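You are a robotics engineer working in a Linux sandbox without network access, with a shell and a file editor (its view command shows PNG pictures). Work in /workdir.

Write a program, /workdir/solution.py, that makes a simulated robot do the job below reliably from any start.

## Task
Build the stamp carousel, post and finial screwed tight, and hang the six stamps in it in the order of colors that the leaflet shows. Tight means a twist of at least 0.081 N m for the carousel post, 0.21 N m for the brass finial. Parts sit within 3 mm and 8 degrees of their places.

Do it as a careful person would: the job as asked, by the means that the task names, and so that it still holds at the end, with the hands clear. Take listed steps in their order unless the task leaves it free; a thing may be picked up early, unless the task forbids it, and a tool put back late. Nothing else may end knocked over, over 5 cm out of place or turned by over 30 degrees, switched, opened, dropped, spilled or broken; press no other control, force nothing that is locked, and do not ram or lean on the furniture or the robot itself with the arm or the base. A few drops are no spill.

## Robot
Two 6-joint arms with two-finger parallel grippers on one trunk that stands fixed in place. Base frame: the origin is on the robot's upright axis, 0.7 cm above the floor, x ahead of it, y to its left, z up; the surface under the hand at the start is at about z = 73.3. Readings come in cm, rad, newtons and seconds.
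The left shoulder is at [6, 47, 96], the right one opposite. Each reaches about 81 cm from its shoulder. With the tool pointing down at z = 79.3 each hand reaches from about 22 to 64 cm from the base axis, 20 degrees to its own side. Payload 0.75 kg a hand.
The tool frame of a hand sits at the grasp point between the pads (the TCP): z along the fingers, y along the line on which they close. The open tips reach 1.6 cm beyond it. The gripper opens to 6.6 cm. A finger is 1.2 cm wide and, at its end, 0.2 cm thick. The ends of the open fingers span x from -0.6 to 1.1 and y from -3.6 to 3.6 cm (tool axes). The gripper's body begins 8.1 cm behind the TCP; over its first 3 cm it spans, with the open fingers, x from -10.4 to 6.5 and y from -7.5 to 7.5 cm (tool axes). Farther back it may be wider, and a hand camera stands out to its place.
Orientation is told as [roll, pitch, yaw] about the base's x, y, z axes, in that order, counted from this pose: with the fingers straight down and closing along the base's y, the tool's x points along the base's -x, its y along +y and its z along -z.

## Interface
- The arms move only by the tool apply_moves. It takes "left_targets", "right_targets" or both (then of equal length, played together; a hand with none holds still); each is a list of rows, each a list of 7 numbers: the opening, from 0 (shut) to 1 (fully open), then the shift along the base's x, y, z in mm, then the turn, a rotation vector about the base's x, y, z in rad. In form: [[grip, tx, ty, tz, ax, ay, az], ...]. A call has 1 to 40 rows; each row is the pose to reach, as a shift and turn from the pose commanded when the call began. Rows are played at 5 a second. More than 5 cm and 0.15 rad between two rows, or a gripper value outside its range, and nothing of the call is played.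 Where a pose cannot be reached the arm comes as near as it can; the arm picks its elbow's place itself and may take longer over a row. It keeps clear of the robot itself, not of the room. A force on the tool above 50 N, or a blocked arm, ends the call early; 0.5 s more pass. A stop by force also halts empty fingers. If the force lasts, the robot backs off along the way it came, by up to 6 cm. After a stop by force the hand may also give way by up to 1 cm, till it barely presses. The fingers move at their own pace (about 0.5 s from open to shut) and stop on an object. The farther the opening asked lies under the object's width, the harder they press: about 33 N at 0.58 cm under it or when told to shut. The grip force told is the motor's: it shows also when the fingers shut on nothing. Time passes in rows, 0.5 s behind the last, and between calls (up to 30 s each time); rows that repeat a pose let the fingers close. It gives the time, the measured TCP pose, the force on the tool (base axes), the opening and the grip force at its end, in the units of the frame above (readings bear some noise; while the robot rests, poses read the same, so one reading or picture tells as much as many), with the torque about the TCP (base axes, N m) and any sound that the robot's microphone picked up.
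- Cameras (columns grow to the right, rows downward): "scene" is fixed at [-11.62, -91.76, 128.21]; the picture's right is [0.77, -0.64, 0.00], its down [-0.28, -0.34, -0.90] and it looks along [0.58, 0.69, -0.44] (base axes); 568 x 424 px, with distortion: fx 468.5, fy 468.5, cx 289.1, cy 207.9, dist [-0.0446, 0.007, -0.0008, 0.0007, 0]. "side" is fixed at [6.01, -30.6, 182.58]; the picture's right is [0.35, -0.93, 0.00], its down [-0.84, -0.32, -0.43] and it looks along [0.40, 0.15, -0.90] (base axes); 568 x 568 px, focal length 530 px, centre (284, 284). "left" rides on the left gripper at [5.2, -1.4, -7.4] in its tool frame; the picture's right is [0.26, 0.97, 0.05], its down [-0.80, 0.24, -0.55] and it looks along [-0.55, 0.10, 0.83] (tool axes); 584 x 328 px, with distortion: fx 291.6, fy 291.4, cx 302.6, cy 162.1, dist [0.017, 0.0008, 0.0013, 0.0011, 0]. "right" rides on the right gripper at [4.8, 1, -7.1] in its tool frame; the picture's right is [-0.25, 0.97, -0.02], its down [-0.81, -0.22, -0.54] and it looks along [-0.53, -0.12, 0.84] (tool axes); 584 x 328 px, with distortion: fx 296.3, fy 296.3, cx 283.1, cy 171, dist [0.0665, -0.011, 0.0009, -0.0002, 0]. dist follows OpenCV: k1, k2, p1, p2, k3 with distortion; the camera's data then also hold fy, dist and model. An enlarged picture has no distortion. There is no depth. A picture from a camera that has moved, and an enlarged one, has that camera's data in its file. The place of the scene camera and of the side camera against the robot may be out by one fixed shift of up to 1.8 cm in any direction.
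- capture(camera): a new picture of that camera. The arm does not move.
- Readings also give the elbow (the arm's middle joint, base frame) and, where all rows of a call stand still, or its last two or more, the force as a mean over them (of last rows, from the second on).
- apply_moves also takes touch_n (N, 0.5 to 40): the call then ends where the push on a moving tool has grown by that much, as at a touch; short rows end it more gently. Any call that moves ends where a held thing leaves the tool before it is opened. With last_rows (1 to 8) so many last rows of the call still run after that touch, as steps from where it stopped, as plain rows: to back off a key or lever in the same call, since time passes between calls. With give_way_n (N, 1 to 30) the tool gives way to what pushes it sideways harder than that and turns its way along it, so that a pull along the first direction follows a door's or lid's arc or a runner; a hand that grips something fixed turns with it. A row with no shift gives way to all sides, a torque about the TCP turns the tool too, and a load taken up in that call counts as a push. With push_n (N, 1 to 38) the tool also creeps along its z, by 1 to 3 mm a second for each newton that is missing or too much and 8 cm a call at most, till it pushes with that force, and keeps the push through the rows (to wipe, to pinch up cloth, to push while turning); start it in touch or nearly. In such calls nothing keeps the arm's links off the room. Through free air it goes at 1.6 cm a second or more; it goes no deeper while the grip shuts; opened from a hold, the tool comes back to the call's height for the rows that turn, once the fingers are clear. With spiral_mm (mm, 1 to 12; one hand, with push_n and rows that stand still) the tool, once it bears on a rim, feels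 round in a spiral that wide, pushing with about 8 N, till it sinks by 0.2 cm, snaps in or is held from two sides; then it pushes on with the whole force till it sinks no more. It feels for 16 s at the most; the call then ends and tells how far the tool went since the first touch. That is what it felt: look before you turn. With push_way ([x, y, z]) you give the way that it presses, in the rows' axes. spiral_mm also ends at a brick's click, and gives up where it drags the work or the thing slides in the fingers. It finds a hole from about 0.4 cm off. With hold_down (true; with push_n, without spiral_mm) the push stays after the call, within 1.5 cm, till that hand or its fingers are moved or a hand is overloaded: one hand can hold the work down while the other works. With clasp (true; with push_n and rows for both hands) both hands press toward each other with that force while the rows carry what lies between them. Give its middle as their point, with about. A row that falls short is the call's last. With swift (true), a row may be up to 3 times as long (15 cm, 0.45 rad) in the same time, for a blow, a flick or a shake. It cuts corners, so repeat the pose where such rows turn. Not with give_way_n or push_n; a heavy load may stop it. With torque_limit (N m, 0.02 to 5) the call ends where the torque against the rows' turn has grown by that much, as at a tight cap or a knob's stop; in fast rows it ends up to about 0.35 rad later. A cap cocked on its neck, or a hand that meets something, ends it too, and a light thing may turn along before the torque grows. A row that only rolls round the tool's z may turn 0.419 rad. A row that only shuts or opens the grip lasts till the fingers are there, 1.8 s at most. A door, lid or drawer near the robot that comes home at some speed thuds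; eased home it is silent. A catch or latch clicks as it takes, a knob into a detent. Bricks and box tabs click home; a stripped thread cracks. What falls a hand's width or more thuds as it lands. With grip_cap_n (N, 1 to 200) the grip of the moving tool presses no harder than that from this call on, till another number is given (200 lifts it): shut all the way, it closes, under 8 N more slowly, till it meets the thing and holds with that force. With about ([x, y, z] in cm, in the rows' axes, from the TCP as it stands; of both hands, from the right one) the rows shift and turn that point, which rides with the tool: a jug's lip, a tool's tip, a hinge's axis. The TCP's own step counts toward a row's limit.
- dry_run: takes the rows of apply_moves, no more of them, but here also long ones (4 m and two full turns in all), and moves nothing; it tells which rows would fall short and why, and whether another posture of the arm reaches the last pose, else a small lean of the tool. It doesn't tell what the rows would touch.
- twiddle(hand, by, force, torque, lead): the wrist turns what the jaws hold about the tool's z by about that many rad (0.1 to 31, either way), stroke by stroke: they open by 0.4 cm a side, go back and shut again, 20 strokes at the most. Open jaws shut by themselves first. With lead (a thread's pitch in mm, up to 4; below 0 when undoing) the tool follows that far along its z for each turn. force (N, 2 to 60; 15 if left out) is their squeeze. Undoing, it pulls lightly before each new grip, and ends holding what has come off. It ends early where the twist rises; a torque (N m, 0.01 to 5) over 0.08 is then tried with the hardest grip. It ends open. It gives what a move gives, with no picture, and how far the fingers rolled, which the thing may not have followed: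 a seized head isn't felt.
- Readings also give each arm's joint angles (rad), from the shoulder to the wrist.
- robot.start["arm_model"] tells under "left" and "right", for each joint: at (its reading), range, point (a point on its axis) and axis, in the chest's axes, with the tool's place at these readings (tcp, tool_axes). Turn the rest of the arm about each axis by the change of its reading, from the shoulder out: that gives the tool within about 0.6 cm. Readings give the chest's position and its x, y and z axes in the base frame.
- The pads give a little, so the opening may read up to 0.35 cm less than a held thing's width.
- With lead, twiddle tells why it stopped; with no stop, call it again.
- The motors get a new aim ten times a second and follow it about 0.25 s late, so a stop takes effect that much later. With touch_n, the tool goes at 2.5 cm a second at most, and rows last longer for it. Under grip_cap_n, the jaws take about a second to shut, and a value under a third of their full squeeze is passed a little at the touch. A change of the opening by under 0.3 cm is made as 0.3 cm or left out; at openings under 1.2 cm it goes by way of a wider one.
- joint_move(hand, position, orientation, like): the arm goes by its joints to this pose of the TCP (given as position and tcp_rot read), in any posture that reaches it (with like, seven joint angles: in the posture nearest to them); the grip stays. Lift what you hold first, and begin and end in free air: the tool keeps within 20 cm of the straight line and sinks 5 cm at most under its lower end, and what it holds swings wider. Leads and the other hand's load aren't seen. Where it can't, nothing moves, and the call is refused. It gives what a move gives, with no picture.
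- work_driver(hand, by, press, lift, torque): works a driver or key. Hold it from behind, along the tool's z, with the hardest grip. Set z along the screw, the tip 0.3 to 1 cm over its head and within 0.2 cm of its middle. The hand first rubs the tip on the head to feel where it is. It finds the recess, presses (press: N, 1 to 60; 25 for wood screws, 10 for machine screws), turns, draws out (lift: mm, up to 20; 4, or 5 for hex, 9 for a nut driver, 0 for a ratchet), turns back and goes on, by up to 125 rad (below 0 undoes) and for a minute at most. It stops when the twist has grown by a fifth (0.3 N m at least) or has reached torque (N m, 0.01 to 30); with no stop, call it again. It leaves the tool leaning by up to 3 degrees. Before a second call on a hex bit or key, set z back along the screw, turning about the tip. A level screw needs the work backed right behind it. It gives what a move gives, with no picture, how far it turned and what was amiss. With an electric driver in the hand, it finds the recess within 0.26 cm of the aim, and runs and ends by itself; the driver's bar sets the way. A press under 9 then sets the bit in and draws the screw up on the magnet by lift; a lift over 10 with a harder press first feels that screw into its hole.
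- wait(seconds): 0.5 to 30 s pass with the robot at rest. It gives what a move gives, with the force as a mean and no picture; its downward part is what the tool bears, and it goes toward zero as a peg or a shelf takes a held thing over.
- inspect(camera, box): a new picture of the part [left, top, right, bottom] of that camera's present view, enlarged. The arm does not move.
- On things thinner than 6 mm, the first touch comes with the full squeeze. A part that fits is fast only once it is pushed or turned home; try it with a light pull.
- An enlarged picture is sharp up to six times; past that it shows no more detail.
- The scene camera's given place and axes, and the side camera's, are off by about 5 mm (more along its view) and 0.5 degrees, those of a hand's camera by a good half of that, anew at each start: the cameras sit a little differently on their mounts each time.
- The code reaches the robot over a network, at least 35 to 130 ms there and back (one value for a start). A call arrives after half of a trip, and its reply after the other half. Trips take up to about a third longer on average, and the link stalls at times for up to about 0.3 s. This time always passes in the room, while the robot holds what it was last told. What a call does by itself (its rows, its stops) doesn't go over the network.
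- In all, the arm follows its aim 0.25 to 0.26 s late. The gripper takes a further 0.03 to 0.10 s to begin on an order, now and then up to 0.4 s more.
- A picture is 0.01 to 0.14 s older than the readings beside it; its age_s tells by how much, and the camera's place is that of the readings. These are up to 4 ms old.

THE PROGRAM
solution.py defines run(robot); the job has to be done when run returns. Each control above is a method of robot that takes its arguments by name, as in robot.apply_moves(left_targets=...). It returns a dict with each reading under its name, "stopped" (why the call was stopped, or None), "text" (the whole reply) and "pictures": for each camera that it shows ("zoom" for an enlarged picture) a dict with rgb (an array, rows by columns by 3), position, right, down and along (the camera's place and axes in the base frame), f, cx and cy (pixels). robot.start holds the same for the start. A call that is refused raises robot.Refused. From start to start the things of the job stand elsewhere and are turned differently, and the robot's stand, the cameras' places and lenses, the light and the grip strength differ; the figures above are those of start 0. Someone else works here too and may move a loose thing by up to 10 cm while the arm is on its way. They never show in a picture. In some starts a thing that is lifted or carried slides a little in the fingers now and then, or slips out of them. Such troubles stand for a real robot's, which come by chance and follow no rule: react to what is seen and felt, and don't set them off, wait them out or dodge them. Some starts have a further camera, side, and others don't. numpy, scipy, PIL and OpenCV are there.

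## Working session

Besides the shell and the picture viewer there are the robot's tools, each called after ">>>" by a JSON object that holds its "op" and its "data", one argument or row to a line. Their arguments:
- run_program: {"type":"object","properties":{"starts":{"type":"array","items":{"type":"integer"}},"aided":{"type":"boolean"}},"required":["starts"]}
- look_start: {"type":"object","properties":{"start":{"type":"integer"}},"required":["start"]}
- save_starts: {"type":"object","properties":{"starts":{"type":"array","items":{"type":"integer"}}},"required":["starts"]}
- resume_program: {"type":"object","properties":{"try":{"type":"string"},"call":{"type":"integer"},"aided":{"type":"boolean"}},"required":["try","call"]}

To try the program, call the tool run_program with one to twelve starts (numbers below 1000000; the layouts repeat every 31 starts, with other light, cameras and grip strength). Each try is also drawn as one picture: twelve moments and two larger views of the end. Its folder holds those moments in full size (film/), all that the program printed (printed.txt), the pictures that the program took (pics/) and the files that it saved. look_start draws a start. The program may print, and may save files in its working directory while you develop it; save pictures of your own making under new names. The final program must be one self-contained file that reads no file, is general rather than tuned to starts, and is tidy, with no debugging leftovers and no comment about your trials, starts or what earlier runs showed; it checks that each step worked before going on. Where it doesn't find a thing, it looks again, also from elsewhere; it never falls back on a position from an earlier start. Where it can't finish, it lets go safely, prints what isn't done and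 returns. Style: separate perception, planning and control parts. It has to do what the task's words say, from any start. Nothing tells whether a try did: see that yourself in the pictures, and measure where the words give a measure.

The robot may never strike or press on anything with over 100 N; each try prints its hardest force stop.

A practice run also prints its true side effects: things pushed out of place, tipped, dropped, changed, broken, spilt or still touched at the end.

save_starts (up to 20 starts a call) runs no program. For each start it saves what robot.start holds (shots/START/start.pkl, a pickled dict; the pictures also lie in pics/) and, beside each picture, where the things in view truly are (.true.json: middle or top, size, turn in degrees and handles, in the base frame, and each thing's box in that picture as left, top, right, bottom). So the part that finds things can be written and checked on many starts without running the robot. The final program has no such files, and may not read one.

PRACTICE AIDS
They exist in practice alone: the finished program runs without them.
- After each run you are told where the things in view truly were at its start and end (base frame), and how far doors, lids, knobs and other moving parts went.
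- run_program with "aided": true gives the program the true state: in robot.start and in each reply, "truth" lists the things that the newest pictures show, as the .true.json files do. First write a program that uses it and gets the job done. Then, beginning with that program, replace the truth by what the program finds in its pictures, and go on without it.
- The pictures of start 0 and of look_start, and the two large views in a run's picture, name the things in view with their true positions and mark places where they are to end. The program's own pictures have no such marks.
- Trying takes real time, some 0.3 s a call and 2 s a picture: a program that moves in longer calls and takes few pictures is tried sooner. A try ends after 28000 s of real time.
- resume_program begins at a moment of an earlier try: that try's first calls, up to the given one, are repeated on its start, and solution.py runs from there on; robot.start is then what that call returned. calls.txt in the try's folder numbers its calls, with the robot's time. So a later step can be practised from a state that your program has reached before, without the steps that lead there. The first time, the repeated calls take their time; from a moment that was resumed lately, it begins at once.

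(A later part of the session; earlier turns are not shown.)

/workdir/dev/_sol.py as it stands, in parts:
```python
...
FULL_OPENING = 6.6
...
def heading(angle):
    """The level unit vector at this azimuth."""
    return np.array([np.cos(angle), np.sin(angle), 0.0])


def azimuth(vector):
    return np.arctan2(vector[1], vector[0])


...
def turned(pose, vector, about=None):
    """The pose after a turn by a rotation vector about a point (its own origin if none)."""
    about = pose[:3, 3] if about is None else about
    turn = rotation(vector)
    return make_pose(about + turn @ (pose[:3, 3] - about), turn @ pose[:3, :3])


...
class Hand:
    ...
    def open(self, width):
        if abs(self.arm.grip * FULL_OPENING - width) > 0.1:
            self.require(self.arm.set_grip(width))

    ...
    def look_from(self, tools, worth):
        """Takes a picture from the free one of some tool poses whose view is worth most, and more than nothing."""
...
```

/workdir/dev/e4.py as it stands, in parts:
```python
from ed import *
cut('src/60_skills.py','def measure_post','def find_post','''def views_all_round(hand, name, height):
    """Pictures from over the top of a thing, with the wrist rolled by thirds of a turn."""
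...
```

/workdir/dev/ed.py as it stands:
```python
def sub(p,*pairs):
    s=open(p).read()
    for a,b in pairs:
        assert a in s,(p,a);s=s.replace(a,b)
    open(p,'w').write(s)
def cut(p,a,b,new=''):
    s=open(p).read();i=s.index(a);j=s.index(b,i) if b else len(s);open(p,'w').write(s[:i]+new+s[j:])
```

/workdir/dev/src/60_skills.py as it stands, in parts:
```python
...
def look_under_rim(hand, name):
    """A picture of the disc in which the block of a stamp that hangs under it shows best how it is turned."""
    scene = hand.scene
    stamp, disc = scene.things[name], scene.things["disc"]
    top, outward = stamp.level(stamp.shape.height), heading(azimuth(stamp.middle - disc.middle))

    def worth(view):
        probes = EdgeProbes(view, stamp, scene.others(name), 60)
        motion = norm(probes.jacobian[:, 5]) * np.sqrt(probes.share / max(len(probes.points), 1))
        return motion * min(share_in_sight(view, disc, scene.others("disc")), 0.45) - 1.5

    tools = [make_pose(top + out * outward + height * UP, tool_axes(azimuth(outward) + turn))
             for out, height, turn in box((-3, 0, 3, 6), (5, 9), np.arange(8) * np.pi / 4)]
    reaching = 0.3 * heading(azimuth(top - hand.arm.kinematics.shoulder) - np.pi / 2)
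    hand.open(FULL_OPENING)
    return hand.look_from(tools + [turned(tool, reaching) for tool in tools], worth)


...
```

```bash
cd /workdir/dev && cat src/35_scene.py
```

```text
# ======================================================================================
# Perception: finding the parts on the table
# ======================================================================================

class Search:
    """Seeks shapes on the table by how well their outlines run along edges in several pictures."""

    CORNER, STEP, TILE, TILES = np.array([10.0, -75.0]), 0.3, 32, (8, 14)

    def __init__(self, views, table, known):
        self.views, self.table, self.known = views, table, list(known)
        self.fields = [self._edge_field(view) for view in views]
        cells = np.moveaxis(np.indices(np.array(self.TILES) * self.TILE), 0, 2)
        self.grid = np.dstack([self.CORNER + self.STEP * cells, np.full(cells.shape[:2], table)])

    @staticmethod
    def _edge_field(view):
        """Each pixel's edge as a vector of twice its angle, of length 1 for a clear edge; and a weight."""
        image = view.softened(2.0)
        dx, dy = cv2.Sobel(image, -1, 1, 0, scale=1 / 8), cv2.Sobel(image, -1, 0, 1, scale=1 / 8)
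        xx, xy, yy = (cv2.GaussianBlur(np.sum(product, axis=2), (0, 0), 0.8) for product in (dx * dx, dx * dy, dy * dy))
        power = xx + yy + 6.0 ** 2
        return np.dstack([yy - xx, -2 * xy, power]) / power[..., None]

    def _open_fields(self):
        """The edge fields without the fingers and the things that are known."""
        fields = []
        for view, field in zip(self.views, self.fields):
            pixels = np.dstack(np.meshgrid(*(np.arange(1.5, size, 4) for size in view.size)))
            clear = in_sight(view, view.eye + 80 * view.rays(pixels.reshape(-1, 2)), self.known)
            clear = cv2.erode(clear.reshape(pixels.shape[:2]).astype(np.float32), np.ones((3, 3)))
            fields.append(field * cv2.resize(clear, tuple(view.size))[..., None])
        return fields

    def spots_like(self, template, count):
        """The points of the table where a thing, posed about the origin, best matches the pictures."""
        sums, fields = np.zeros(self.grid.shape[:2] + (2,), np.float32), self._open_fields()
        for i, j in np.ndindex(self.TILES):
            tile = np.s_[i * self.TILE:(i + 1) * self.TILE, j * self.TILE:(j + 1) * self.TILE]
            middle = self.grid[tile].mean(axis=(0, 1))
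            thing, shifts = template.at(shifted(template.pose, middle)), (self.grid[tile] - middle).reshape(-1, 3)
            for view, field in zip(self.views, fields):
                if view.shows(thing.middle, -5) and norm(middle - view.eye) < 62:
                    points, along, outline = edge_points(view, thing, 30)
                    (x, y), values = along[outline].T, sample(field, view.project(points[outline, None] + shifts))
                    match = (x * x - y * y) @ values[..., 0] + 2 * x * y @ values[..., 1]
                    sums[tile] += np.column_stack([match, values[..., 2].sum(axis=0)]).reshape(self.TILE, -1, 2) / len(x)
        scores = sums[..., 0] / (sums[..., 1] + 0.8)
        return [self.grid[i, j] for i, j in peaks(scores, 6, count) if scores[i, j] > 0.15]

    def flats(self, height):
        """The pictures laid on a level plane, and where on it they show anything."""
        return map(np.array, zip(*[laid_flat(view, self.grid + height * UP, self.known) for view in self.views]))

    def dark_spots(self, height, count):
        """The points of the table over which, at a height, there is something large, round and dark."""
        images, masks = self.flats(height)
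        image = np.where(masks.any(axis=0)[..., None], masked_median(images, masks), np.float32(90))
        return [self.grid[i, j] for i, j in peaks(dark_rounds(image, 4.4 / self.STEP, 7.8 / self.STEP), 20, count)]

    def flat_ground(self, foot):
        """Points of the green table and of the wooden boards, and how far all round each the ground is flat."""
        images, masks = self.flats(0.0)
        logs = np.log(np.array([cv2.GaussianBlur(image, (0, 0), 1.0) for image in images]) + 5)
        greenness, warmth = logs[..., 1] - logs[..., 0], logs[..., 0] - logs[..., 2]
        away = self.grid - foot.level(0)
        mostly_table = (abs(away[..., 0] - 14) < 22) & (abs(away[..., 1]) < 48)
        for camera in {id(view.errors) for view in self.views}:
            own = np.array([id(view.errors) == camera for view in self.views])
            if np.any(masks[own] & mostly_table):
                greenness[own] -= np.percentile(greenness[own][masks[own] & mostly_table], 75)
                warmth[own] -= np.percentile(warmth[own][masks[own] & mostly_table], 25)
        unseen = distance_transform_edt(~masks.any(axis=0), return_indices=True)
        spots, rooms = self.grid.copy(), np.zeros(self.grid.shape[:2])
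        for height, looks in ((0.0, (abs(greenness) < 0.11) & (abs(warmth) < 0.16)), (BOARD_THICKNESS, warmth > 0.33)):
            ground = (np.sum(masks * np.where(looks, 1.0, -0.9), axis=0) > 0)[tuple(unseen[1])] & (unseen[0] < 10)
            ground[norm(away) < foot.shape.radius * foot.scale + 1.5] = height == 0
            ground = np.pad(cv2.medianBlur(ground.astype(np.uint8), 5), 1)
            room = cv2.distanceTransform(ground, cv2.DIST_L2, 5)[1:-1, 1:-1] * self.STEP
            spots[room > rooms, 2] = self.table + height
            rooms = np.maximum(rooms, room)
        return spots[::4, ::4].reshape(-1, 3), rooms[::4, ::4].ravel()

    def best_fit(self, thing, spot, poses, spread):
        """The best fit of a thing that has one of some poses about a spot."""
        fits = [Fit(thing.at(shifted(pose, spot)), self.views, spread, self.known, count=70).solve((1.0,))
                for pose in poses]
        fits = [fit.solve((0.5, 0.15, 0.05)) for fit in sorted(fits, key=lambda fit: -fit.evidence)[:2]]
        return max(fits, key=lambda fit: fit.evidence)

    def fit_near(self, thing):
        return self.best_fit(thing, np.zeros(3), [thing.pose], freedom(0.3, 0.2, 0.03 * (lean(thing.pose) > 0.01), 0.1))

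    def fits_for(self, thing, poses, spread, count):
        """The best fits at the spots that look most like the thing in the first of the poses."""
        return [self.best_fit(thing, spot, poses, spread) for spot in self.spots_like(thing.at(poses[0]), count)]

    def accept(self, fits, least):
        """The things of the best fits that are good enough, not yet known and clear of others; now they are known."""
        count = len(self.known)
        for fit in sorted(fits, key=lambda fit: -fit.evidence):
            thing = fit.thing
            if fit.evidence > least and not any(own.name == thing.name or own.overlaps(thing) for own in self.known):
                self.known.append(thing)
        return self.known[count:]


def yawed(pose, count, period=2 * np.pi):
    return [upright(np.zeros(3), k * period / count) @ pose for k in range(count)]


DISC_TURNS = yawed(np.eye(4), 4, np.pi / 3)


def resting(thing, tilt, roll=0.0):
    """The pose of a thing that rests on the ground with its axis tilted, with its grip over the origin."""
    thing = thing.at(make_pose(axes=rotation([tilt, 0, 0]) @ rotation(roll * UP)))
    lowest = thing.points(thing.shape.solid.corners)[:, 2].min()
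    return shifted(thing.pose, -np.r_[thing.level(GRIPS[thing.kind].height)[:2], lowest])


def lying(thing):
    return resting(thing, 1.52 if thing.kind == "stamp" else np.pi / 2)


def colour_at(points, views, others):
    seen = np.vstack([sample(view.rgb, view.project(points))[in_sight(view, points, others)] for view in views])
    return np.median(seen, axis=0) if len(seen) else np.full(3, 128.0)


def knob_colour(stamp, views, others):
    """The name of the colour that a stamp's knob has in the pictures; hue counts for more than brightness."""
    colour = colour_at(stamp.points(box(*[(-0.4, 0.4)] * 3) + KNOB_MIDDLE * UP), views, others)
    ratios = np.log((colour + 15.0) / (np.array([USUAL_COLOURS[name] for name in COLOURS]) + 15.0))
    return COLOURS[norm(ratios - 0.75 * ratios.mean(axis=1, keepdims=True)).argmin()]


def block_turn(view, stamp, others):
    """By how much the long edges on the near side of an upright stamp's block are turned against its pose."""
    xs, ys = np.arange(-1.9, 1.9, 0.03), np.arange(-0.8, 0.8, 0.03) + 1.2 * np.sign(stamp.own(view.eye)[1])
    image, mask = laid_flat(view, stamp.points(box(xs, ys, [BLOCK_TOP])).reshape(len(xs), -1, 3), others)
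    rise = np.gradient(image, axis=1) * mask[..., None]
    return np.radians(max(np.arange(-25, 25.5, 0.5),
                          key=lambda angle: np.sum(rotate(rise, -angle, order=1).sum(axis=0) ** 2) - abs(angle)))


class Scene:
    """What is known of the table and of the things that are not in a hand. `mounted` things make up the carousel."""

    def __init__(self, leaflet):
        self.things, self.mounted = {"leaflet": leaflet}, ["foot"]
        self.table, self.scale = leaflet.skin[:, 2].min(), None
        self.spots = self.room = None
        self.last_seen, self.first_views = {}, []

    @property
    def next_part(self):
        return next((name for name in PARTS if name not in self.mounted), None)

    def others(self, *names):
        return [thing for name, thing in self.things.items() if name not in names]

    def obstacles(self, *without):
        return np.vstack([thing.skin for thing in self.others(*without)])

    def peril(self, points):
        """By how much points are nearer to the table's edge than is safe for a thing that may fall."""
        borders = ConvexHull(self.spots[self.room > 4, :2]).equations
        return np.maximum(0, 9 + (points[..., :2] @ borders[:, :2].T + borders[:, 2]).max(axis=-1))

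    def put(self, thing):
        """Notes a thing's pose. What is mounted moves as one, but a screwed part may run along its thread."""
        if thing.name in self.mounted and thing.name in self.things:
            motion = thing.pose @ inverse(self.things[thing.name].pose)
            motion[2, 3] *= thing.name not in SCREWS
            for name in self.mounted:
                self.things[name] = self.things[name].at(motion @ self.things[name].pose)
        self.things[thing.name] = self.last_seen[thing.name] = thing
        return thing

    def take(self, name):
        """Takes a thing out of the scene."""
        self.mounted = [other for other in self.mounted if other != name]
        return self.things.pop(name)

    def mount(self, name):
        """Makes a thing a part of the carousel."""
        thing = straightened(self.things[name])
        if name in PARTS:
            foot = self.things["foot"]
            self.put(foot.at(shifted(foot.pose, (thing.middle - foot.middle) * [1, 1, 0])))
        self.things[name] = thing
        self.mounted.append(name)

    def measure(self, name, views, spread):
        """Fits a thing afresh near where it is thought to be."""
        fit = refit(self.things[name], views, spread, self.others(name))
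        if not fit.convincing:
            raise Trouble(f"{fit.thing} is not where it was seen")
        return self.put(fit.thing)

    def measure_carousel(self, views, level):
        if "disc" in self.mounted:
            return self.measure("disc", views, freedom(level, 0.5 * level, yaw=0.2 * level))
        return self.measure("foot", views, freedom(level, 0.3 * level))

    def turn_disc(self, angle):
        self.put(self.things["disc"].at(turned(self.things["disc"].pose, angle * UP)))

    def match_stamps(self, views, angles):
        """Turns the carousel by that one of some angles at which the hung stamps are seen best."""
        hung, centre = [self.things[name] for name in self.mounted if name in COLOURS], self.things["disc"].middle
        others = self.others(*COLOURS)

        def evidence(angle):
            stamps = [stamp.at(turned(stamp.pose, angle * UP, centre)) for stamp in hung]
            return sum(Fit(stamp, views, freedom(0.15, 0.1), others, count=70).solve().evidence
                       for stamp in stamps if knob_colour(stamp, views, others) == stamp.name) - 0.1 * bool(angle)

        self.turn_disc(max(angles, key=evidence))

    def follow_turn(self, view, angle):
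        """Finds the carousel again after it was turned by roughly this angle."""
        self.turn_disc(angle)
        self.measure_carousel([view], 0.4)
        self.match_stamps([view], 0.06 * np.arange(-12, 13))
        self.measure_carousel([view], 0.2)

    def stud_top(self, name):
        """The top of the thread that the post or the finial goes on."""
        if name == "post":
            return self.things["foot"].level(SHAPES["foot"].height)
        return self.things["disc"].level(SHAPES["post"].height - POST_SHOULDER)

    def seat(self, number):
        """The pose of a stamp that hangs in a seat of the disc, with its y axis outward. Seats count clockwise."""
        disc = self.things["disc"]
        angle = -number * np.pi / 3
        return upright(disc.points(SEAT_RADIUS * heading(angle) + (PLATE_TOP - KNOB_UNDERSIDE) * UP),
                       azimuth(disc.pose[:3, 0]) + angle - np.pi / 2)

    def seat_for(self, stamp, number):
        """That one of a seat's two poses which is nearer to a stamp's."""
        seat = self.seat(number)
        return turned(seat, np.pi * UP * (seat[:3, 0] @ stamp.pose[:3, 0] < 0))

    def slot_of(self, thing):
        """The number of the seat in whose slot a thing hangs; None if it is elsewhere."""
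        gaps = [norm(thing.level(0) - self.seat(number)[:3, 3]) for number in range(6) if "disc" in self.mounted]
        return int(np.argmin(gaps)) if min(gaps, default=np.inf) < 2.5 else None

    def sits_well(self, name, number):
        """Whether a stamp is well within what is allowed; most so outward, where the slot does not hold it."""
        stamp = self.things[name]
        seated = stamp.at(self.seat_for(stamp, number))
        offset = (stamp.level(KNOB_UNDERSIDE) - seated.level(KNOB_UNDERSIDE)) @ self.seat(number)[:3, :3]
        return (norm(offset[:2]) < 0.75 * ALLOWED_SHIFT and offset[1] < 0.48 * ALLOWED_SHIFT
                and abs(offset[2]) < ALLOWED_SHIFT
                and norm(rotation_vector(stamp.pose @ inverse(seated.pose))) < 0.75 * ALLOWED_TURN)

    def review(self, name, number, view):
        """Sees how a stamp sits in its seat; only if it sits well does it count as a part of the carousel."""
        self.measure_carousel([view], 0.4)
        stamp = self.take(name)
        seat = self.seat_for(stamp, number)
        stamp = stamp.at(shifted(seat, (stamp.level(0) - seat[:3, 3]) * [1, 1, 0]))
        self.put(stamp.at(turned(stamp.pose, block_turn(view, stamp, self.others()) * UP)))
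        with contextlib.suppress(Trouble):
            self.measure(name, [view], freedom(0.15, 0.05))
            if self.sits_well(name, number):
                self.mount(name)


class Survey:
    """Finds the carousel and the loose things in pictures from high over the table, and notes them in the scene."""

    PLAIN = 0.45        # evidence with which a fit is taken at once; fainter ones get what is left over
    FAINT = {"disc": 0.37, "stamp": 0.31, "post": 0.29, "finial": 0.37}
    OFF_TABLE = 13.5    # the peril of places beyond the table's edge

    def __init__(self, scene, views):
        self.scene, self.views = scene, views
        self.search = Search(views, scene.table, [scene.things["leaflet"]])

    def run(self, thorough):
        """Returns the names of what is not seen. If thorough, it seeks things in odd places and poses, too."""
        scene = self.scene
        if not self._find_carousel():
            return ["foot"]
        loose = [Thing(name, scene.scale) for name in PARTS + COLOURS if name not in scene.mounted]
        scene.things = {name: scene.things[name] for name in ["leaflet", *scene.mounted]}
        self.search = search = Search(self.views, scene.table, scene.others())
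        found, fits = [], {}
        for kind in self.FAINT:
            wanted = [thing for thing in loose if thing.kind == kind]
            if wanted:
                fits[kind] = self._candidates(wanted, thorough)
                found += search.accept(fits[kind], self.PLAIN)
        for kind, own in fits.items():
            found += search.accept(own, self.FAINT[kind] + 0.05 * (not thorough))
        for thing in found:
            self._note(thing)
        scene.spots, scene.room = search.flat_ground(scene.things["foot"])
        return [thing.name for thing in loose if thing.name not in scene.things]

    def _candidates(self, wanted, thorough):
        """Fits over the table for some things of one kind. Those of stamps are named by their colour."""
        scene, kind = self.scene, wanted[0].kind
        usual, odd = {"disc": (self._discs, self._odd_discs), "stamp": (self._stamps, self._odd_stamps),
                      "post": (self._posts, self._odd_posts), "finial": (self._finials, self._odd_finials)}[kind]
        fits = [self.search.fit_near(scene.last_seen[own.name]) for own in wanted if own.name in scene.last_seen]
        fits += usual(*wanted)
        if thorough:
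            fits += [fit for fit in odd(*wanted) if fit.evidence > self.FAINT[kind] and self._is_new(fit)]
        if kind == "stamp":
            for fit in fits:
                fit.thing.name = knob_colour(fit.thing, self.views, self.search.known)
        return [fit for fit in fits if scene.spots is None or scene.peril(fit.thing.middle) < self.OFF_TABLE]

    def _is_new(self, fit):
        """Whether the edges that a fit lies on were not yet there before the work began."""
        before = Fit(fit.thing, self.scene.first_views, freedom(0.2, 0.2), count=70).solve((1.0, 0.2))
        return before.quality < 0.65 * fit.quality

    def _true_end_up(self, finial):
        """The pose of a finial that stands on one of its ends: a dark spot on top is its bore."""
        half = finial.shape.height * finial.scale / 2 * UP
        others = [other for other in self.search.known if other is not finial]
        spot, ring = (colour_at(finial.middle + half + lathe((radius, 0))[0], self.views, others).sum()
                      for radius in (0.12, 0.7))
        return turned(make_pose(finial.middle - half), [np.pi * (spot < 0.6 * ring), 0, 0], finial.middle)

    def _note(self, thing):
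        scene, name = self.scene, thing.name
        on_end = name == "finial" and abs(thing.pose[2, 2]) > 0.92
        thing = scene.put(thing.at(self._true_end_up(thing)) if on_end else thing)
        if name in SCREWS and lean(thing.pose) < 0.25:
            scene.put(straightened(thing))
            if name == scene.next_part and norm(thing.level(0.3) - scene.stud_top(name)) < 0.7:
                scene.mount(name)

    def _find_carousel(self):
        scene, search = self.scene, self.search
        if scene.next_part == "disc" and "disc" not in scene.things:
            fit = search.best_fit(Thing("disc", scene.scale), scene.things["post"].level(POST_SHOULDER), DISC_TURNS,
                                  freedom(0.5, 0.2, yaw=0.15))
            if fit.evidence > 0.42:
                scene.mount(scene.put(fit.thing).name)
        thing, poses, spread, spots, least = Thing("foot"), [np.eye(4)], freedom(0.8, 0.6, size=0.05), [], 0.58
        if scene.scale:
            thing, least = (scene.things["disc"], 0.3) if "disc" in scene.mounted else (scene.things["foot"], 0.42)
            spots = [np.r_[thing.pose[:2, 3], scene.table]]
            poses = [turned(shifted(thing.pose, -spots[0]), yaw * UP) for yaw in np.linspace(-0.4, 0.4, 5)]
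            spread = freedom(0.8, 0.2, yaw=0.1)
        spots += search.dark_spots(poses[0][2, 3] + 0.6, 3)
        for found in search.accept([search.best_fit(thing, spot, poses, spread) for spot in spots], least):
            scene.scale = scene.put(found).scale
            scene.table = scene.things["foot"].pose[2, 3]
            if "disc" in scene.mounted:     # the disc alone looks the same after a sixth of a turn
                scene.match_stamps(self.views, np.arange(6) * np.pi / 3)
            return True
        return False

    def _discs(self, disc):
        return [self.search.best_fit(disc, spot + 0.4 * UP, DISC_TURNS, freedom(0.8, 0.4, 0.04, 0.15))
                for spot in self.search.dark_spots(0.7, 3)]

    def _odd_discs(self, disc):
        return [self.search.best_fit(disc, spot + 0.9 * UP, DISC_TURNS, freedom(1.2, 0.8, 0.15, 0.15))
                for spot in self.search.dark_spots(0.7, 3)]

    def _by_knobs(self, stamps, height, poses, spread):
        """Fits of a stamp at the spots where a knob seems to be."""
        stamp = stamps[0]
        middle = stamp.at(poses[0]).level(KNOB_MIDDLE) + height * UP
        knob = Thing("knob", stamp.scale, make_pose(middle - KNOB_MIDDLE * stamp.scale * UP))
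        return [self.search.best_fit(stamp, spot + height * UP, poses, spread)
                for spot in self.search.spots_like(knob, len(stamps) + 2)]

    def _stamps(self, *stamps):
        return (self._by_knobs(stamps, 0.3, yawed(np.eye(4), 4, np.pi), freedom(0.3, 0.4, yaw=0.35))
                + self._by_knobs(stamps, 0.3, yawed(lying(stamps[0]), 12), freedom(0.4, 0.3, 0.03, 0.25)))

    def _odd_stamps(self, *stamps):
        askew = [pose for tilt, roll in ((1.25, 0), (1.8, 0), (1.75, np.pi / 2))
                 for pose in yawed(resting(stamps[0], tilt, roll), 12)]
        fits = self._by_knobs(stamps, 1.2, yawed(np.eye(4), 4, np.pi), freedom(0.4, 0.4, 0.15, 0.35))
        for poses in (askew, askew[::-1]):
            fits += self._by_knobs(stamps, 0.3, poses, freedom(0.5, 0.5, 0.15, 0.25))
        if "disc" in self.scene.mounted:
            fits += [self.search.best_fit(stamps[0], 0.6 * seat[:3, 1], [seat], freedom(0.5, 0.15, 0.03, 0.2))
                     for seat in map(self.scene.seat, range(6))]
        return fits

    def _on_its_stud(self, part):
        if part.name != self.scene.next_part:
            return []
        return [self.search.fit_near(part.at(make_pose(self.scene.stud_top(part.name) - 0.3 * UP)))]

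    def _posts(self, post):
        return self.search.fits_for(post, [make_pose(0.4 * UP)], freedom(0.3, 0.4), 3)

    def _odd_posts(self, post):
        fits = self._on_its_stud(post)
        for pose in yawed(shifted(lying(post), 0.3 * UP), 18, np.pi):
            fits += self.search.fits_for(post, yawed(pose, 2), freedom(0.5, 0.3, 0.04, 0.08), 2)
        return fits

    def _finials(self, finial):
        return self.search.fits_for(finial, [make_pose(0.4 * UP)], freedom(0.3, 0.4, 0.25), 3)

    def _tumbled_finials(self, finial, height):
        poses = [make_pose(height * UP), shifted(resting(finial, np.pi), height * UP)]
        fits = self.search.fits_for(finial, poses, freedom(0.3, 0.4, 0.25), 3)
        for pose in yawed(shifted(lying(finial), height * UP), 6, np.pi):
            fits += self.search.fits_for(finial, yawed(pose, 2), freedom(0.3, 0.4, 0.05, 0.25), 2)
        return fits

    def _odd_finials(self, finial):
        fits = self._on_its_stud(finial) + self._tumbled_finials(finial, 0.4)
        if "disc" in self.scene.mounted:
            plate = self.scene.things["disc"].level(PLATE_TOP)
            fits += [fit for fit in self._tumbled_finials(finial, plate[2] - self.scene.table)
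                     if norm(fit.thing.middle - plate) < DISC_RADIUS]
        return fits
```

```bash
cd /workdir/dev && cat t38.py; cat h_log.py h2.py; cat lg.sh sm.sh; ls /workdir; ls /workdir/runs 2>/dev/null | tail -30
```

```text
from util import *
for d in ('048_start85','048_start87','048_start71'):
    cks=sorted(int(f[:-4].split('_')[-1]) for f in glob.glob('/workdir/runs/%s/ck_*.pkl'%d))
    job=load('/workdir/runs/%s/ck_%d.pkl'%(d,cks[-1]))[0];sc=job.scene;print(d,sc.things['disc'].middle)
    for c in job.order:
        out=[]
        for h in job.hands.values():
            o=h.partner.arm;pl=Planner(h.arm.kinematics,np.vstack([sc.obstacles(),hand_points(o.kinematics,rest_posture(o))]),sc.table+BOARD_THICKNESS,6.6,None)
            def lf(tools,worth,*a):
                w=np.array([worth(h.view.imagined(t,6.6)) if pl.allows(h.arm.kinematics.solve(t),1.5) else -1 for t in tools]);out.append(w.reshape(-1,64).max(1).round(1))
            h.look_from=lf;h.open=lambda w:None;h.view.carried=[]
            look_under_rim(h,c)
        p=place(sc.seat(job.seats[c]),[0,8,0])
        print('  ',c,*out,[round(norm(p-a.kinematics.shoulder)) for a in job.arms])

# ---- development harness
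import pickle,time,sys,os,traceback
cv2.setNumThreads(1)
np.set_printoptions(precision=2,suppress=True,linewidth=200)
_LOG=None;TRUTH={};VIEWS=[];CALLS=[];NCALL=[0]
def log(*a):
    global _LOG
    if _LOG is None: _LOG=open('log.txt','w')
    print('[%d]'%NCALL[0],*a,file=_LOG,flush=True)
_call=Link.call
_std=('_position','_tcp_rot','_ft_force','_mean force','_moment','_gripper_width','_finger_force','_joint angles','_elbow')
def _logged(self,name,**k):
    NCALL[0]+=1
    r=_call(self,name,**k)
    CALLS.append((NCALL[0],name,k,{a:b for a,b in r.items() if a not in('pictures','text')}))
    TRUTH.update({t['name']:t for t in r.get('truth',[])})
    x={a:b for a,b in r.items() if b is not None and not a.endswith(_std) and a not in('text','clock','truth','pictures','taken','chest position','chest axes','stops so far') and 'allow a turn' not in a and 'stopped in' not in a and name!='inspect'}
    if x: log('   reply',name,{a:b for a,b in k.items() if 'targets' not in a},x)
    return r
Link.call=_logged
_view0=Arm._view
def _v(self,p):
    v=_view0(self,p);v.number=NCALL[0];v.side=self.side;VIEWS.append(v);return v
Arm._view=_v
def state(a): return '%s p%s lean%s F%s M%s w%.2f g%.0f'%(a.side,a.pose[:3,3],np.degrees(a.pose[:2,2]),a.read('ft_force'),a.read('moment'),a.opening,a.read('finger_force'))
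NAMES={'carousel foot':'foot','carousel post':'post','stamp holder disc':'disc','brass finial':'finial',**{c+' office stamp':c for c in COLOURS}}
LONG={v:k for k,v in NAMES.items()}
def tr(n): t=TRUTH.get(LONG[n]);return t and 'TRUE %s %s yaw %s tilt %s z %s'%(n,t['centre'],t['yaw'],t['tilt'],t['foot_top_z'])
def show(t): return '%s p%s lean%s yaw%.0f s%.3f'%(t.name,t.pose[:3,3],np.degrees(t.pose[:2,2]),np.degrees(azimuth(t.pose[:3,0])),t.scale)
def _mod(): sys.modules.setdefault(__name__,type(sys)(__name__)).__dict__.update(globals())
def dump(o,f): _mod();pickle.dump(o,open(f,'wb'))
def undump(f): _mod();return pickle.load(open(f,'rb'))
Link.__getstate__=lambda s:{'robot':None}
Thing.__getstate__=lambda s:(s.name,s.scale,s.pose)
Thing.__setstate__=lambda s,x:s.__init__(*x)

def truthgap(t):
    x=TRUTH.get(LONG.get(t.name))
    return x and 'vsT %s Tyaw %d tilt %d'%(((t.middle-x['centre'])*10).round().astype(int),x['yaw'],x['tilt'])
def brief(*ns): return ' '.join('%s%s/%d/%d'%(n[:3],TRUTH[LONG[n]]['centre'],TRUTH[LONG[n]]['yaw'],TRUTH[LONG[n]]['tilt']) for n in ns if LONG[n] in TRUTH)
def hook(cls,name,after=None,before=None):
    f=getattr(cls,name)
    def g(*a,**k):
        b=before and before(*a,**k);r=f(*a,**k)
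        if after: after(r,b,*a,**k)
        return r
    g.__name__=name;setattr(cls,name,g)
def _fit(r,b,f,*a):
    if f.count>100:
        log('   fit q%.2f s%.1f'%(f.quality,f.seen),show(f.thing),'d',((f.thing.middle-b)*10).round(1),truthgap(f.thing));f.views[-1].__dict__.setdefault('fits',[]).append(f.thing.at(f.thing.pose.copy()))
hook(Fit,'solve',_fit,lambda f,*a:f.thing.middle)
hook(Calibration,'solve',lambda r,b,c:log('cal %.2f'%c.misfit,c.point,*[np.r_[np.degrees(e.values[:6]),e.values[6:9]*10].round(1) for e in c.errors]))
hook(Survey,'run',lambda r,b,s,*a,**k:log('SURVEY missing',r,'table %.1f s %s'%(s.scene.table,s.scene.scale),*['\n      %s %s'%(show(t),truthgap(t)) for t in s.scene.things.values()]))
hook(Search,'accept',lambda r,b,s,fits,*a:log('   accept',len(r),fits and fits[0].thing.kind,np.array(sorted([f.evidence for f in fits])[::-1][:9])))
hook(Transfer,'first_hop',lambda h,b,*a:log('HOP',h.name,h.side,'tilt %d cost %.1f'%(180-np.degrees(lean(h.grasp)),h.cost),h.goal[:3,3],h.final))
hook(Hand,'go',lambda r,b,h,q:log('   go',h.arm.side,q,((h.arm.pose-h.arm.kinematics.forward(q))[:3,3]*10).round(1)))
hook(Hand,'move',lambda r,b,h,P,*a,**k:log('   move err',((h.arm.pose-P)[:3,3]*10).round(1),state(h.arm)))
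hook(Hand,'look',lambda r,b,h,*a:h.load and log('   in hand',h.load.level(GRIPS[h.load.kind].height),np.degrees(h.load.pose[:3,2]).round(1),'w',h.arm.opening))
hook(Hand,'shut_on',lambda r,b,h,t,*a:log('   shut %.2f'%(h.arm.opening-GRIPS[t.kind].width*t.scale),state(h.arm)))
hook(Arm,'settle',lambda r,b,a,P,*x,**k:log('   settle',r,NCALL[0]-b,((a.pose-P)[:3,3]*10).round(1)),lambda *a,**k:NCALL[0])
hook(Arm,'bear',lambda r,b,a,F:log('   bear',F,'moved',((a.pose[:3,3]-b)*10).round(1),state(a)),lambda a,F:a.pose[:3,3])
TW=[]
hook(Arm,'twist',lambda r,b,a,n=1:(not TW or TW[-1][0]!=NCALL[0]) and TW.append((NCALL[0],'%d%s'%(r*100,'*'*(n>1)))))
def _tw(r,b,s,*a,**k): log('   turn',r,'moved',((s.arm.pose[:3,3]-b)*10).round(1),' '.join(x[1] for x in TW),s.arm.read('ft_force'),brief('foot',s.name));TW.clear()
for _n in('_turn','_tighten'): hook(Screwing,_n,_tw,lambda s,*a,**k:s.arm.pose[:3,3])
hook(Screwing,'_look_at_both',lambda r,b,s,*a:log('   MOUTH',((s.hand.held.level(0)-s.scene.stud_top(s.name))*10).round(1),brief('foot',s.name)))
def _sits(r,b,s,name,number,*x):
    t=s.things[name];p=t.at(s.seat_for(t,number));S=s.seat(number);log('   SITS',r,((t.level(4.3)-p.level(4.3))@S[:3,:3]*10).round(1),np.degrees(rotation_vector(t.pose@inverse(p.pose))).round(1),trueseat(name,s.scale))
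def trueseat(n,sc):
    if LONG[n] not in TRUTH: return ''
    d,t=TRUTH[LONG['disc']],TRUTH[LONG[n]];v=np.array(t['centre'])-d['centre'];a=np.degrees(azimuth(v));da=wrap(a-d['yaw'],60)
    return 'TRUE tan %.1f rad %.1f dz %.1f yaw %.0f tilt %d'%(-np.radians(da)*52,(norm(v[:2])-5.2*sc)*10,v[2],wrap(t['yaw']-(a-da)-90,180),t['tilt'])
hook(Scene,'sits_well',_sits)
def _ti(self,*a): Exception.__init__(self,*a);log('TROUBLE',*a)
Trouble.__init__=_ti
def _ck(job,step,*a):
    job.arms[0].link.call('wait',seconds=.5);log('STEP',job.steps[0][0],'cpu %d'%time.process_time());dump((job,TRUTH),'ck_%d.pkl'%NCALL[0])
hook(Job,'insist',None,_ck)
def _att(action,*a):
    try: action(*a)
    except Trouble as t: print('Trouble',t);return False
    except Exception: log('Error',traceback.format_exc());print('ERR');return False
    return True
Job.attempt=staticmethod(_att)
def verdict(job):
    if not TRUTH or not job.scene: return ''
    job.arms[0].link.call('capture',camera='scene');sc=job.scene.scale;d=TRUTH[LONG['disc']];E=[];A=[]
    listing=[NAMES[t['name']] for t in CALLS[-1][3].get('truth',[]) if 'office' in t['name']]
    for n in listing:
        t=TRUTH[LONG[n]];v=np.array(t['centre'])-d['centre'];a=np.degrees(azimuth(v));da=wrap(a-d['yaw'],60);A.append(a)
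        E.append([np.hypot(np.radians(da)*52,(norm(v[:2])-5.2*sc)*10),abs(wrap(t['yaw']-(a-da)-90,180)),t['tilt']])
    s='worst mm/yaw/tilt %s order %s'%(np.max(E,axis=0).round(1),(np.diff(A)%360/60).round().astype(int));log('VERDICT',s);return s
def run(robot):
    try:
        f=open('/workdir/dev/resume.txt').read().strip()
        if f:
            job,T=undump('/workdir/runs/'+f);TRUTH.update(T);l=job.arms[0].link;l.robot=robot;l.readings=robot.start;NCALL[0]=int(f[:-4].split('_')[-1])
        else: job=Job(robot)
        r=job.run();log('END',r);print('left:',r,verdict(job))
    except Exception: log(traceback.format_exc());print('ERR')
    dump(VIEWS,'views.pkl');dump(({a:b for a,b in robot.start.items() if a!='pictures'},CALLS),'calls.pkl')
#!/bin/bash
# lg.sh run_start from to [width]
awk -v a=${2:-0} -v b=${3:-99999} '/^\[/{n=substr($1,2)+0} n>=a&&n<=b' /workdir/runs/$1/log.txt | sed 's/  */ /g; s/\[ /[/g' | cut -c1-${4:-220}
#!/bin/bash
# sm.sh runprefix [pattern]
for d in $(ls -dv /workdir/runs/$1*); do echo "== $(basename $d)"; grep -h "${2:-TROUBLE\|END\|Error\|reply}" $d/log.txt | sed 's/  */ /g; s/\[ /[/g' | cut -c1-${3:-170}; done
__pycache__
dev
pics
runs
shots
solution.py
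start0
view
046_start50
046_start51
046_start52
047_start53
047_start54
047_start55
047_start56
047_start57
047_start58
047_start59
047_start60
047_start61
047_start62
047_start63
047_start64
048_start65
048_start66
048_start67
048_start68
048_start69
048_start70
048_start71
048_start72
048_start73
048_start74
048_start85
048_start87
049_start66
050_start66
051_start66
```

```bash
cd /workdir/dev && export OMP_NUM_THREADS=1 && python3 - <<'E'
from ed import *
sub('src/60_skills.py',('''    reaching = 0.3 * heading(azimuth(top - hand.arm.kinematics.shoulder) - np.pi / 2)
    hand.open(FULL_OPENING)
    return hand.look_from(tools + [turned(tool, reaching) for tool in tools], worth)
''','''    reaching = heading(azimuth(top - hand.arm.kinematics.shoulder) - np.pi / 2)
    hand.open(FULL_OPENING)
    return hand.look_from([turned(tool, tilt * reaching) for tilt in (0, 0.3, 0.6, 0.9) for tool in tools], worth)
'''))
E
./build.sh h_log.py h2.py && time python3 t38.py; cat src/50_arm.py
```

```text
2695 /workdir/solution.py
048_start85 [ 47.47 -11.34  87.31]
   green [-1. -1. -1. -1.] [-1.   3.   1.5  0. ] [82, 66]
   yellow [-1. -1. -1. -1.] [ 4.1  5.4  4.7 -1. ] [86, 54]
   red [-1. -1. -1. -1.] [ 4.   3.4  2.  -1. ] [78, 44]
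   black [-1.  -1.   3.4  5. ] [ 4.4  4.1  4.2 -1. ] [65, 48]
   white [-1.   2.   2.9  2.7] [-1.   3.7  1.7 -0.3] [60, 61]
   blue [-1.  -1.   2.1  2.3] [-1.  -1.   0.2 -1. ] [70, 69]
048_start87 [38.91 -9.35 87.08]
   green [-1.  -1.  -1.  -0.1] [ 3.4  2.   1.2 -1. ] [76, 59]
   yellow [-1. -1. -1. -1.] [ 3.5  4.   3.5 -1. ] [79, 47]
   red [-1.  -1.   1.9  1.6] [ 3.8  4.7  3.7 -1. ] [72, 39]
   black [-1.   3.3  3.6  3.9] [ 3.1  3.4  3.8 -1. ] [59, 47]
   white [2.3 3.  2.3 1.6] [3.5 2.9 2.  0.5] [54, 60]
   blue [-1.  -1.   2.7  3.5] [ 3.4  2.1 -0.2 -1. ] [64, 65]
048_start71 [40.44 -8.8  89.34]
   green [-1.  -1.  -1.  -0.5] [ 3.3  1.6  0.5 -0.4] [75, 62]
   yellow [-1. -1. -1. -1.] [4.5 4.5 3.4 2.5] [80, 49]
   white [-1.  -1.   2.5  1.4] [ 3.9  4.6  2.8 -1. ] [73, 40]
   black [-1.   3.1  4.3  3.6] [ 4.2  3.7  4.5 -1. ] [60, 46]
   red [2.8 3.6 3.1 2.5] [3.9 3.5 1.8 0.2] [53, 59]
   blue [-1.   2.5  3.5  4. ] [-1.   2.  -0.5 -1. ] [62, 66]
# ======================================================================================
# Control: one arm
# ======================================================================================

class Link:
    """The line to the robot; keeps the newest readings."""

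    def __init__(self, robot):
        self.robot = robot
        self.readings = robot.start

    def call(self, name, **arguments):
        try:
            reply = getattr(self.robot, name)(**arguments)
        except self.robot.Refused as refusal:
            raise Trouble(f"{name} was refused: {refusal}") from refusal
        if "clock" in reply:
            self.readings = reply
        return reply


class Arm:
    """Moves one arm in true coordinates, allowing for the sag and the friction of its joints.

    `aim` is what the motors were last told; `lead` is how far each joint's aim is into its band of friction.
    """

    SAG = np.array([0, 18.5, 9, 45, 20, 0]) / 1000          # rad for each unit of gravity's torque
    BAND = np.array([2.8, 6.5, 3, 2, 3, 3.2]) / 1000        # rad by which a moving joint trails
    LOADED_BAND = np.array([0, 9.5, 6, 9, 6, 0]) / 1000     # more of that for each unit of torque
    SOFTNESS = np.array([6, 7.1, 4, 18, 9, 50]) / 1000      # rad by which a joint gives way to 1 N m
    MAX_ROWS = 40

    def __init__(self, link, side):
        start = link.readings
        self.link, self.side = link, side
        self.kinematics = Kinematics(start["arm_model"][side], np.round(start["chest position"], 1))
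        self.errors = ArmErrors(self.kinematics)
        at = np.array(start["arm_model"][side]["at"])[Kinematics.JOINTS]
        self.mount = inverse(self.kinematics.forward(at)) @ stated_pose(start["pictures"][side])
        self.grip = 1.0
        self.lead = np.zeros(6)
        self.aim = self.posture + self._give(self.posture)[0]
        self.free_moves = 0
        self.tried = []

    def read(self, name):
        return np.array(self.link.readings[f"{self.side}_{name}"])

    @property
    def motors(self):
        return self.read("joint angles")[Kinematics.JOINTS]

    @property
    def opening(self):
        return float(self.read("gripper_width"))

    @property
    def pose_as_read(self):
        axes = Rotation.from_euler("xyz", self.read("tcp_rot")).as_matrix() @ tool_axes(0.0)
        return make_pose(self.read("position"), axes)

    @property
    def pose(self):
        true, read = self.kinematics.forward(np.array([self.motors + self.errors.joints, self.motors]))
        return true @ inverse(read) @ self.pose_as_read

    @property
    def posture(self):
        return self.kinematics.solve(self.pose)

    @property
    def target(self):
        """The posture that the arm would now have if it touched nothing."""
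        posture = self.aim + self.errors.joints - self.lead
        return posture - self._give(posture)[0]

    def _give(self, posture):
        """Each joint's sag and its band of friction in a posture."""
        postures = posture + 1e-5 * np.eye(7, 6)
        (elbow, wrist), tool = self.kinematics.elbow_and_wrist(postures), self.kinematics.forward(postures)
        energy = (0.3 * elbow[:, 2] + 0.7 * wrist[:, 2]) / 30 + 0.15 * tool[:, 2, 2] - 0.015 * tool[:, 2, 0]
        torque = (energy[:6] - energy[6]) / 1e-5
        return self.SAG * torque, self.BAND + self.LOADED_BAND * abs(torque)

    def _strain(self):
        """How far each joint's aim is ahead of the middle of its band, going by the motors' torques."""
        jacobian = self.kinematics.jacobian(self.posture, -UP * self.kinematics.hand)
        torques = np.r_[self.read("ft_force") / 100, self.read("moment")] @ jacobian
        return 0.3 * self._give(self.posture)[1] * np.eye(6)[1] - self.SOFTNESS * torques

    def pause(self):
        self.link.call("wait", seconds=0.5)

    def look(self):
        """A picture, taken once the arm has come to rest."""
        self.pause()
        return self._view(self.link.call("capture", camera=self.side)["pictures"][self.side])

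    def _view(self, picture):
        return View(picture, self.errors, self.motors, self.mount, self.opening)

    def _send(self, aims, **options):
        """Plays joint aims as rows. Returns why the robot ended them early, or None."""
        for first in range(0, len(aims), self.MAX_ROWS):
            chunk = aims[first:first + self.MAX_ROWS]
            start = self.kinematics.forward(self.aim)
            rows = [[self.grip, *(goal - start)[:3, 3] * 10, *rotation_vector(goal @ inverse(start))]
                    for goal in self.kinematics.forward(chunk)]
            reply = self.link.call("apply_moves", **{f"{self.side}_targets": np.array(rows).tolist()}, **options)
            reason = reply["stopped"] or next((key for key in reply if "out of reach" in key), None)
            if reason:
                sag, band = self._give(self.posture)
                self.aim = self.posture - self.errors.joints + sag + self._strain()
                self.lead, self.free_moves = np.clip(self._strain(), -band, band), 0
                return reason
            for aim in chunk:
                band = self._give(aim)[1]
                self.aim, self.lead = aim, np.clip(self.lead + aim - self.aim, -band, band)
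        return None

    def play(self, postures, **options):
        """Runs through postures, a row for each. Returns why the robot ended early, or None."""
        before, lead, aims = self.target, self.lead, [self.aim]
        for posture in postures:
            sag, band = self._give(posture)
            lead = lead + np.clip(abs(posture - before) / 0.002, 0, 1) * (band * np.sign(posture - before) - lead)
            aim, before = posture + sag + lead - self.errors.joints, posture
            a, b = self.kinematics.forward([aims[-1], aim])
            count = int(max(norm((b - a)[:3, 3]) / 4.7, norm(rotation_vector(inverse(a) @ b)) / 0.14)) + 1
            aims += list(np.linspace(aims[-1], aim, count + 1)[1:])
        return self._send(aims[1:], **options)

    def sweep(self, postures, pace=1.0, touching=False, **options):
        """Runs through a dense chain of postures, easing in and out. Returns why it ended early, or None."""
        chain = np.vstack([self.target, postures])
        poses = self.kinematics.forward(chain)
        turns = norm(rotation_vector(poses[1:, :3, :3] @ np.swapaxes(poses[:-1, :3, :3], 1, 2)))
        steps = np.max([norm(np.diff(poses[:, :3, 3], axis=0)) / 3.0, turns / 0.115,
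                        abs(np.diff(chain, axis=0)).max(axis=1) / 0.18], axis=0) / pace
        way = np.r_[0, np.cumsum(steps + 1e-9)]
        count = int(np.ceil(way[-1])) + 2
        speeds = np.minimum(1, np.minimum(np.arange(count) + 1, np.arange(count, 0, -1)) / 3)
        stations = way[-1] * np.cumsum(speeds) / speeds.sum()
        reason = self.play(np.column_stack([np.interp(stations, way, joint) for joint in chain.T]), **options)
        if not reason and not touching:
            self.free_moves += 1
            self.aim = self.aim + (self.posture - self.target) / min(self.free_moves, 8)
        return reason

    def glide(self, goal, pace=0.5, **options):
        """Moves the tool straight to a pose. Returns why it ended early, or None."""
        poses = between(self.kinematics.forward(self.target), goal, np.linspace(0, 1, 13)[1:])
        return self.sweep(self.kinematics.solve(poses), pace, **options)

    def settle(self, goal, point=np.zeros(3), level=0.11, height=0.25, angle=0.017):
        """Corrects, with as few joints as will do, until a point of the tool frame is this near to its goal."""
        limits = np.array([level, level, height, angle, angle, 2 * angle])
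        for _ in range(8):
            pose, posture = self.pose, self.posture
            error = np.r_[place(goal, point) - place(pose, point), rotation_vector(goal @ inverse(pose))] / limits
            if max(norm(error[:2]), abs(error[2]), norm(error[3:5]), abs(error[5])) < 1:
                return True
            for joints in ([0, 0, 0, 1, 1, 1], [1, 0, 1, 1, 1, 1], [1] * 6):
                jacobian = self.kinematics.jacobian(posture, point) / limits[:, None] * joints
                step = np.linalg.solve(jacobian.T @ jacobian + 100 * np.eye(6), jacobian.T @ error)
                if norm(error - jacobian @ step) < 0.85:
                    break
            slack = self._give(posture)[1] * np.sign(step) - self.lead
            step = 0.85 * step + 0.85 * slack * np.clip(abs(step) / 0.004, 0, 1)
            if self._send(np.linspace(self.aim, self.aim + step, 4 + int(abs(step).sum() / 0.1))[1:]):
                break
        return False

    def roll(self, angle, step=0.4, **options):
        """Turns the tool about its own axis alone. Returns why it ended early, or None."""
        goal = self.aim + np.eye(6)[5] * angle * self.kinematics.mirror
        return self._send(np.linspace(self.aim, goal, 2 + int(abs(angle) / step))[1:], **options)

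    def bear(self, force):
        """Leans straight down on what the tool touches, with about this many newtons; 0 eases off."""
        band = self._give(self.posture)[1]
        wanted = -force * self.SOFTNESS * self.kinematics.jacobian(self.posture, np.zeros(3))[2] / 100
        wanted[1] += np.sign(force) * band[1]
        self.lead[1:3] = np.clip(self._strain(), -band, band)[1:3]
        return self._send(np.linspace(self.aim, self.aim + (wanted - self._strain()) * [0, 1, 1, 0, 0, 0], 5)[1:])

    def twist(self, count=1):
        """The mean of some readings of the torque against a clockwise roll."""
        moments = [self.read("moment")]
        for _ in range(count - 1):
            self.pause()
            moments.append(self.read("moment"))
        return -np.mean(moments, axis=0) @ self.pose_as_read[:3, 2]

    def set_grip(self, opening, **options):
        """Asks for an opening in cm; the arm stands still."""
        self.grip = float(np.clip(opening / FULL_OPENING, 0, 1))
        return self._send([self.aim] * 3, **options)


real	0m15.812s
user	0m15.711s
sys	0m0.075s
```

```bash
cd /workdir/dev && cat h_back.py; ./lg.sh 051_start66 0 99999 200 | tail -40
```

```text
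def run(robot):
    job,T=undump('/workdir/runs/048_start66/ck_533.pkl');TRUTH.update(T);l=job.arms[0].link;l.robot=robot;l.readings=robot.start
    s=job.screwing;h=s.hand;arm=s.arm
    def rel():
        l.call('capture',camera='scene');return wrap(TRUTH[LONG['post']]['yaw']-TRUTH[LONG['foot']]['yaw']-34,360)
    s.return_to_work();s._grip_anew(0.0,0.0,200);arm.bear(10)
    for way,count in eval(open('/workdir/dev/nsteps.txt').read()):
        out=[]
        for i in range(count):
            arm.roll(0.035*way);t=arm.twist(6);out.append('%d/%d'%(rel(),t*100))
            if t>0.28: break
        print(way,*out)
    s._ease_and_open();h.back_off();job.clear_hands();print('end',rel())
[1] go right [1.01 0.46 1.29 -0. 1.39 -2.4 ] [1.1 -0. 0.7]
[3] fit q0.81 s1.0 finial p[31.51 -6.17 88.84] lean[-0. -0.] yaw-96 s0.993 d [0.4 -0.3 -2.1] vsT [1 -2 -2] Tyaw 6 tilt 0
[6] fit q0.77 s1.0 finial p[31.47 -6.17 89.02] lean[-0. -0.] yaw-96 s0.993 d [-0.4 -0. 1.8] vsT [1 -2 0] Tyaw 6 tilt 0
[7] move err [-0.5 -0.5 2. ] right p[31.42 -6.22 91.11] lean[0.08 0.01] F[3.1 3. 6.4] M[-0.16 0.26 0.02] w4.24 g0
[8] settle True 1 [-0.1 0.2 -0.1]
[9] shut -0.06 right p[31.47 -6.17 90.87] lean[0.04 0.29] F[0.4 2. 6.6] M[-0.31 0. 0.02] w2.68 g34
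[10] bear 10 moved [0.1 0.3 -0.1] right p[31.49 -6.14 90.86] lean[0.14 0.23] F[-4.5 -7.4 17.1] M[0.12 0.09 0. ] w2.68 g33
[88] bear 0 moved [-0. -0.1 0.7] right p[31.51 -6.14 90.92] lean[0.12 0.24] F[-6.9 -12.7 -17.9] M[0.28 -0.12 -0.06] w2.68 g33
[90] move err [-0.3 -1.3 -1.5] right p[31.46 -6.12 94.19] lean[0.56 0.87] F[-1. -2.3 -8.4] M[0.3 -0.09 -0.01] w4.28 g0
[91] move err [-1. -1. -1.5] right p[31.34 -6.27 97.04] lean[0.59 0.74] F[0. -1.3 -9.3] M[0.29 -0.11 0.01] w4.28 g0
[94] go right [-0.09 -0.39 2.03 0. 1.4 -0. ] [-0.2 1.1 -1.4]
```

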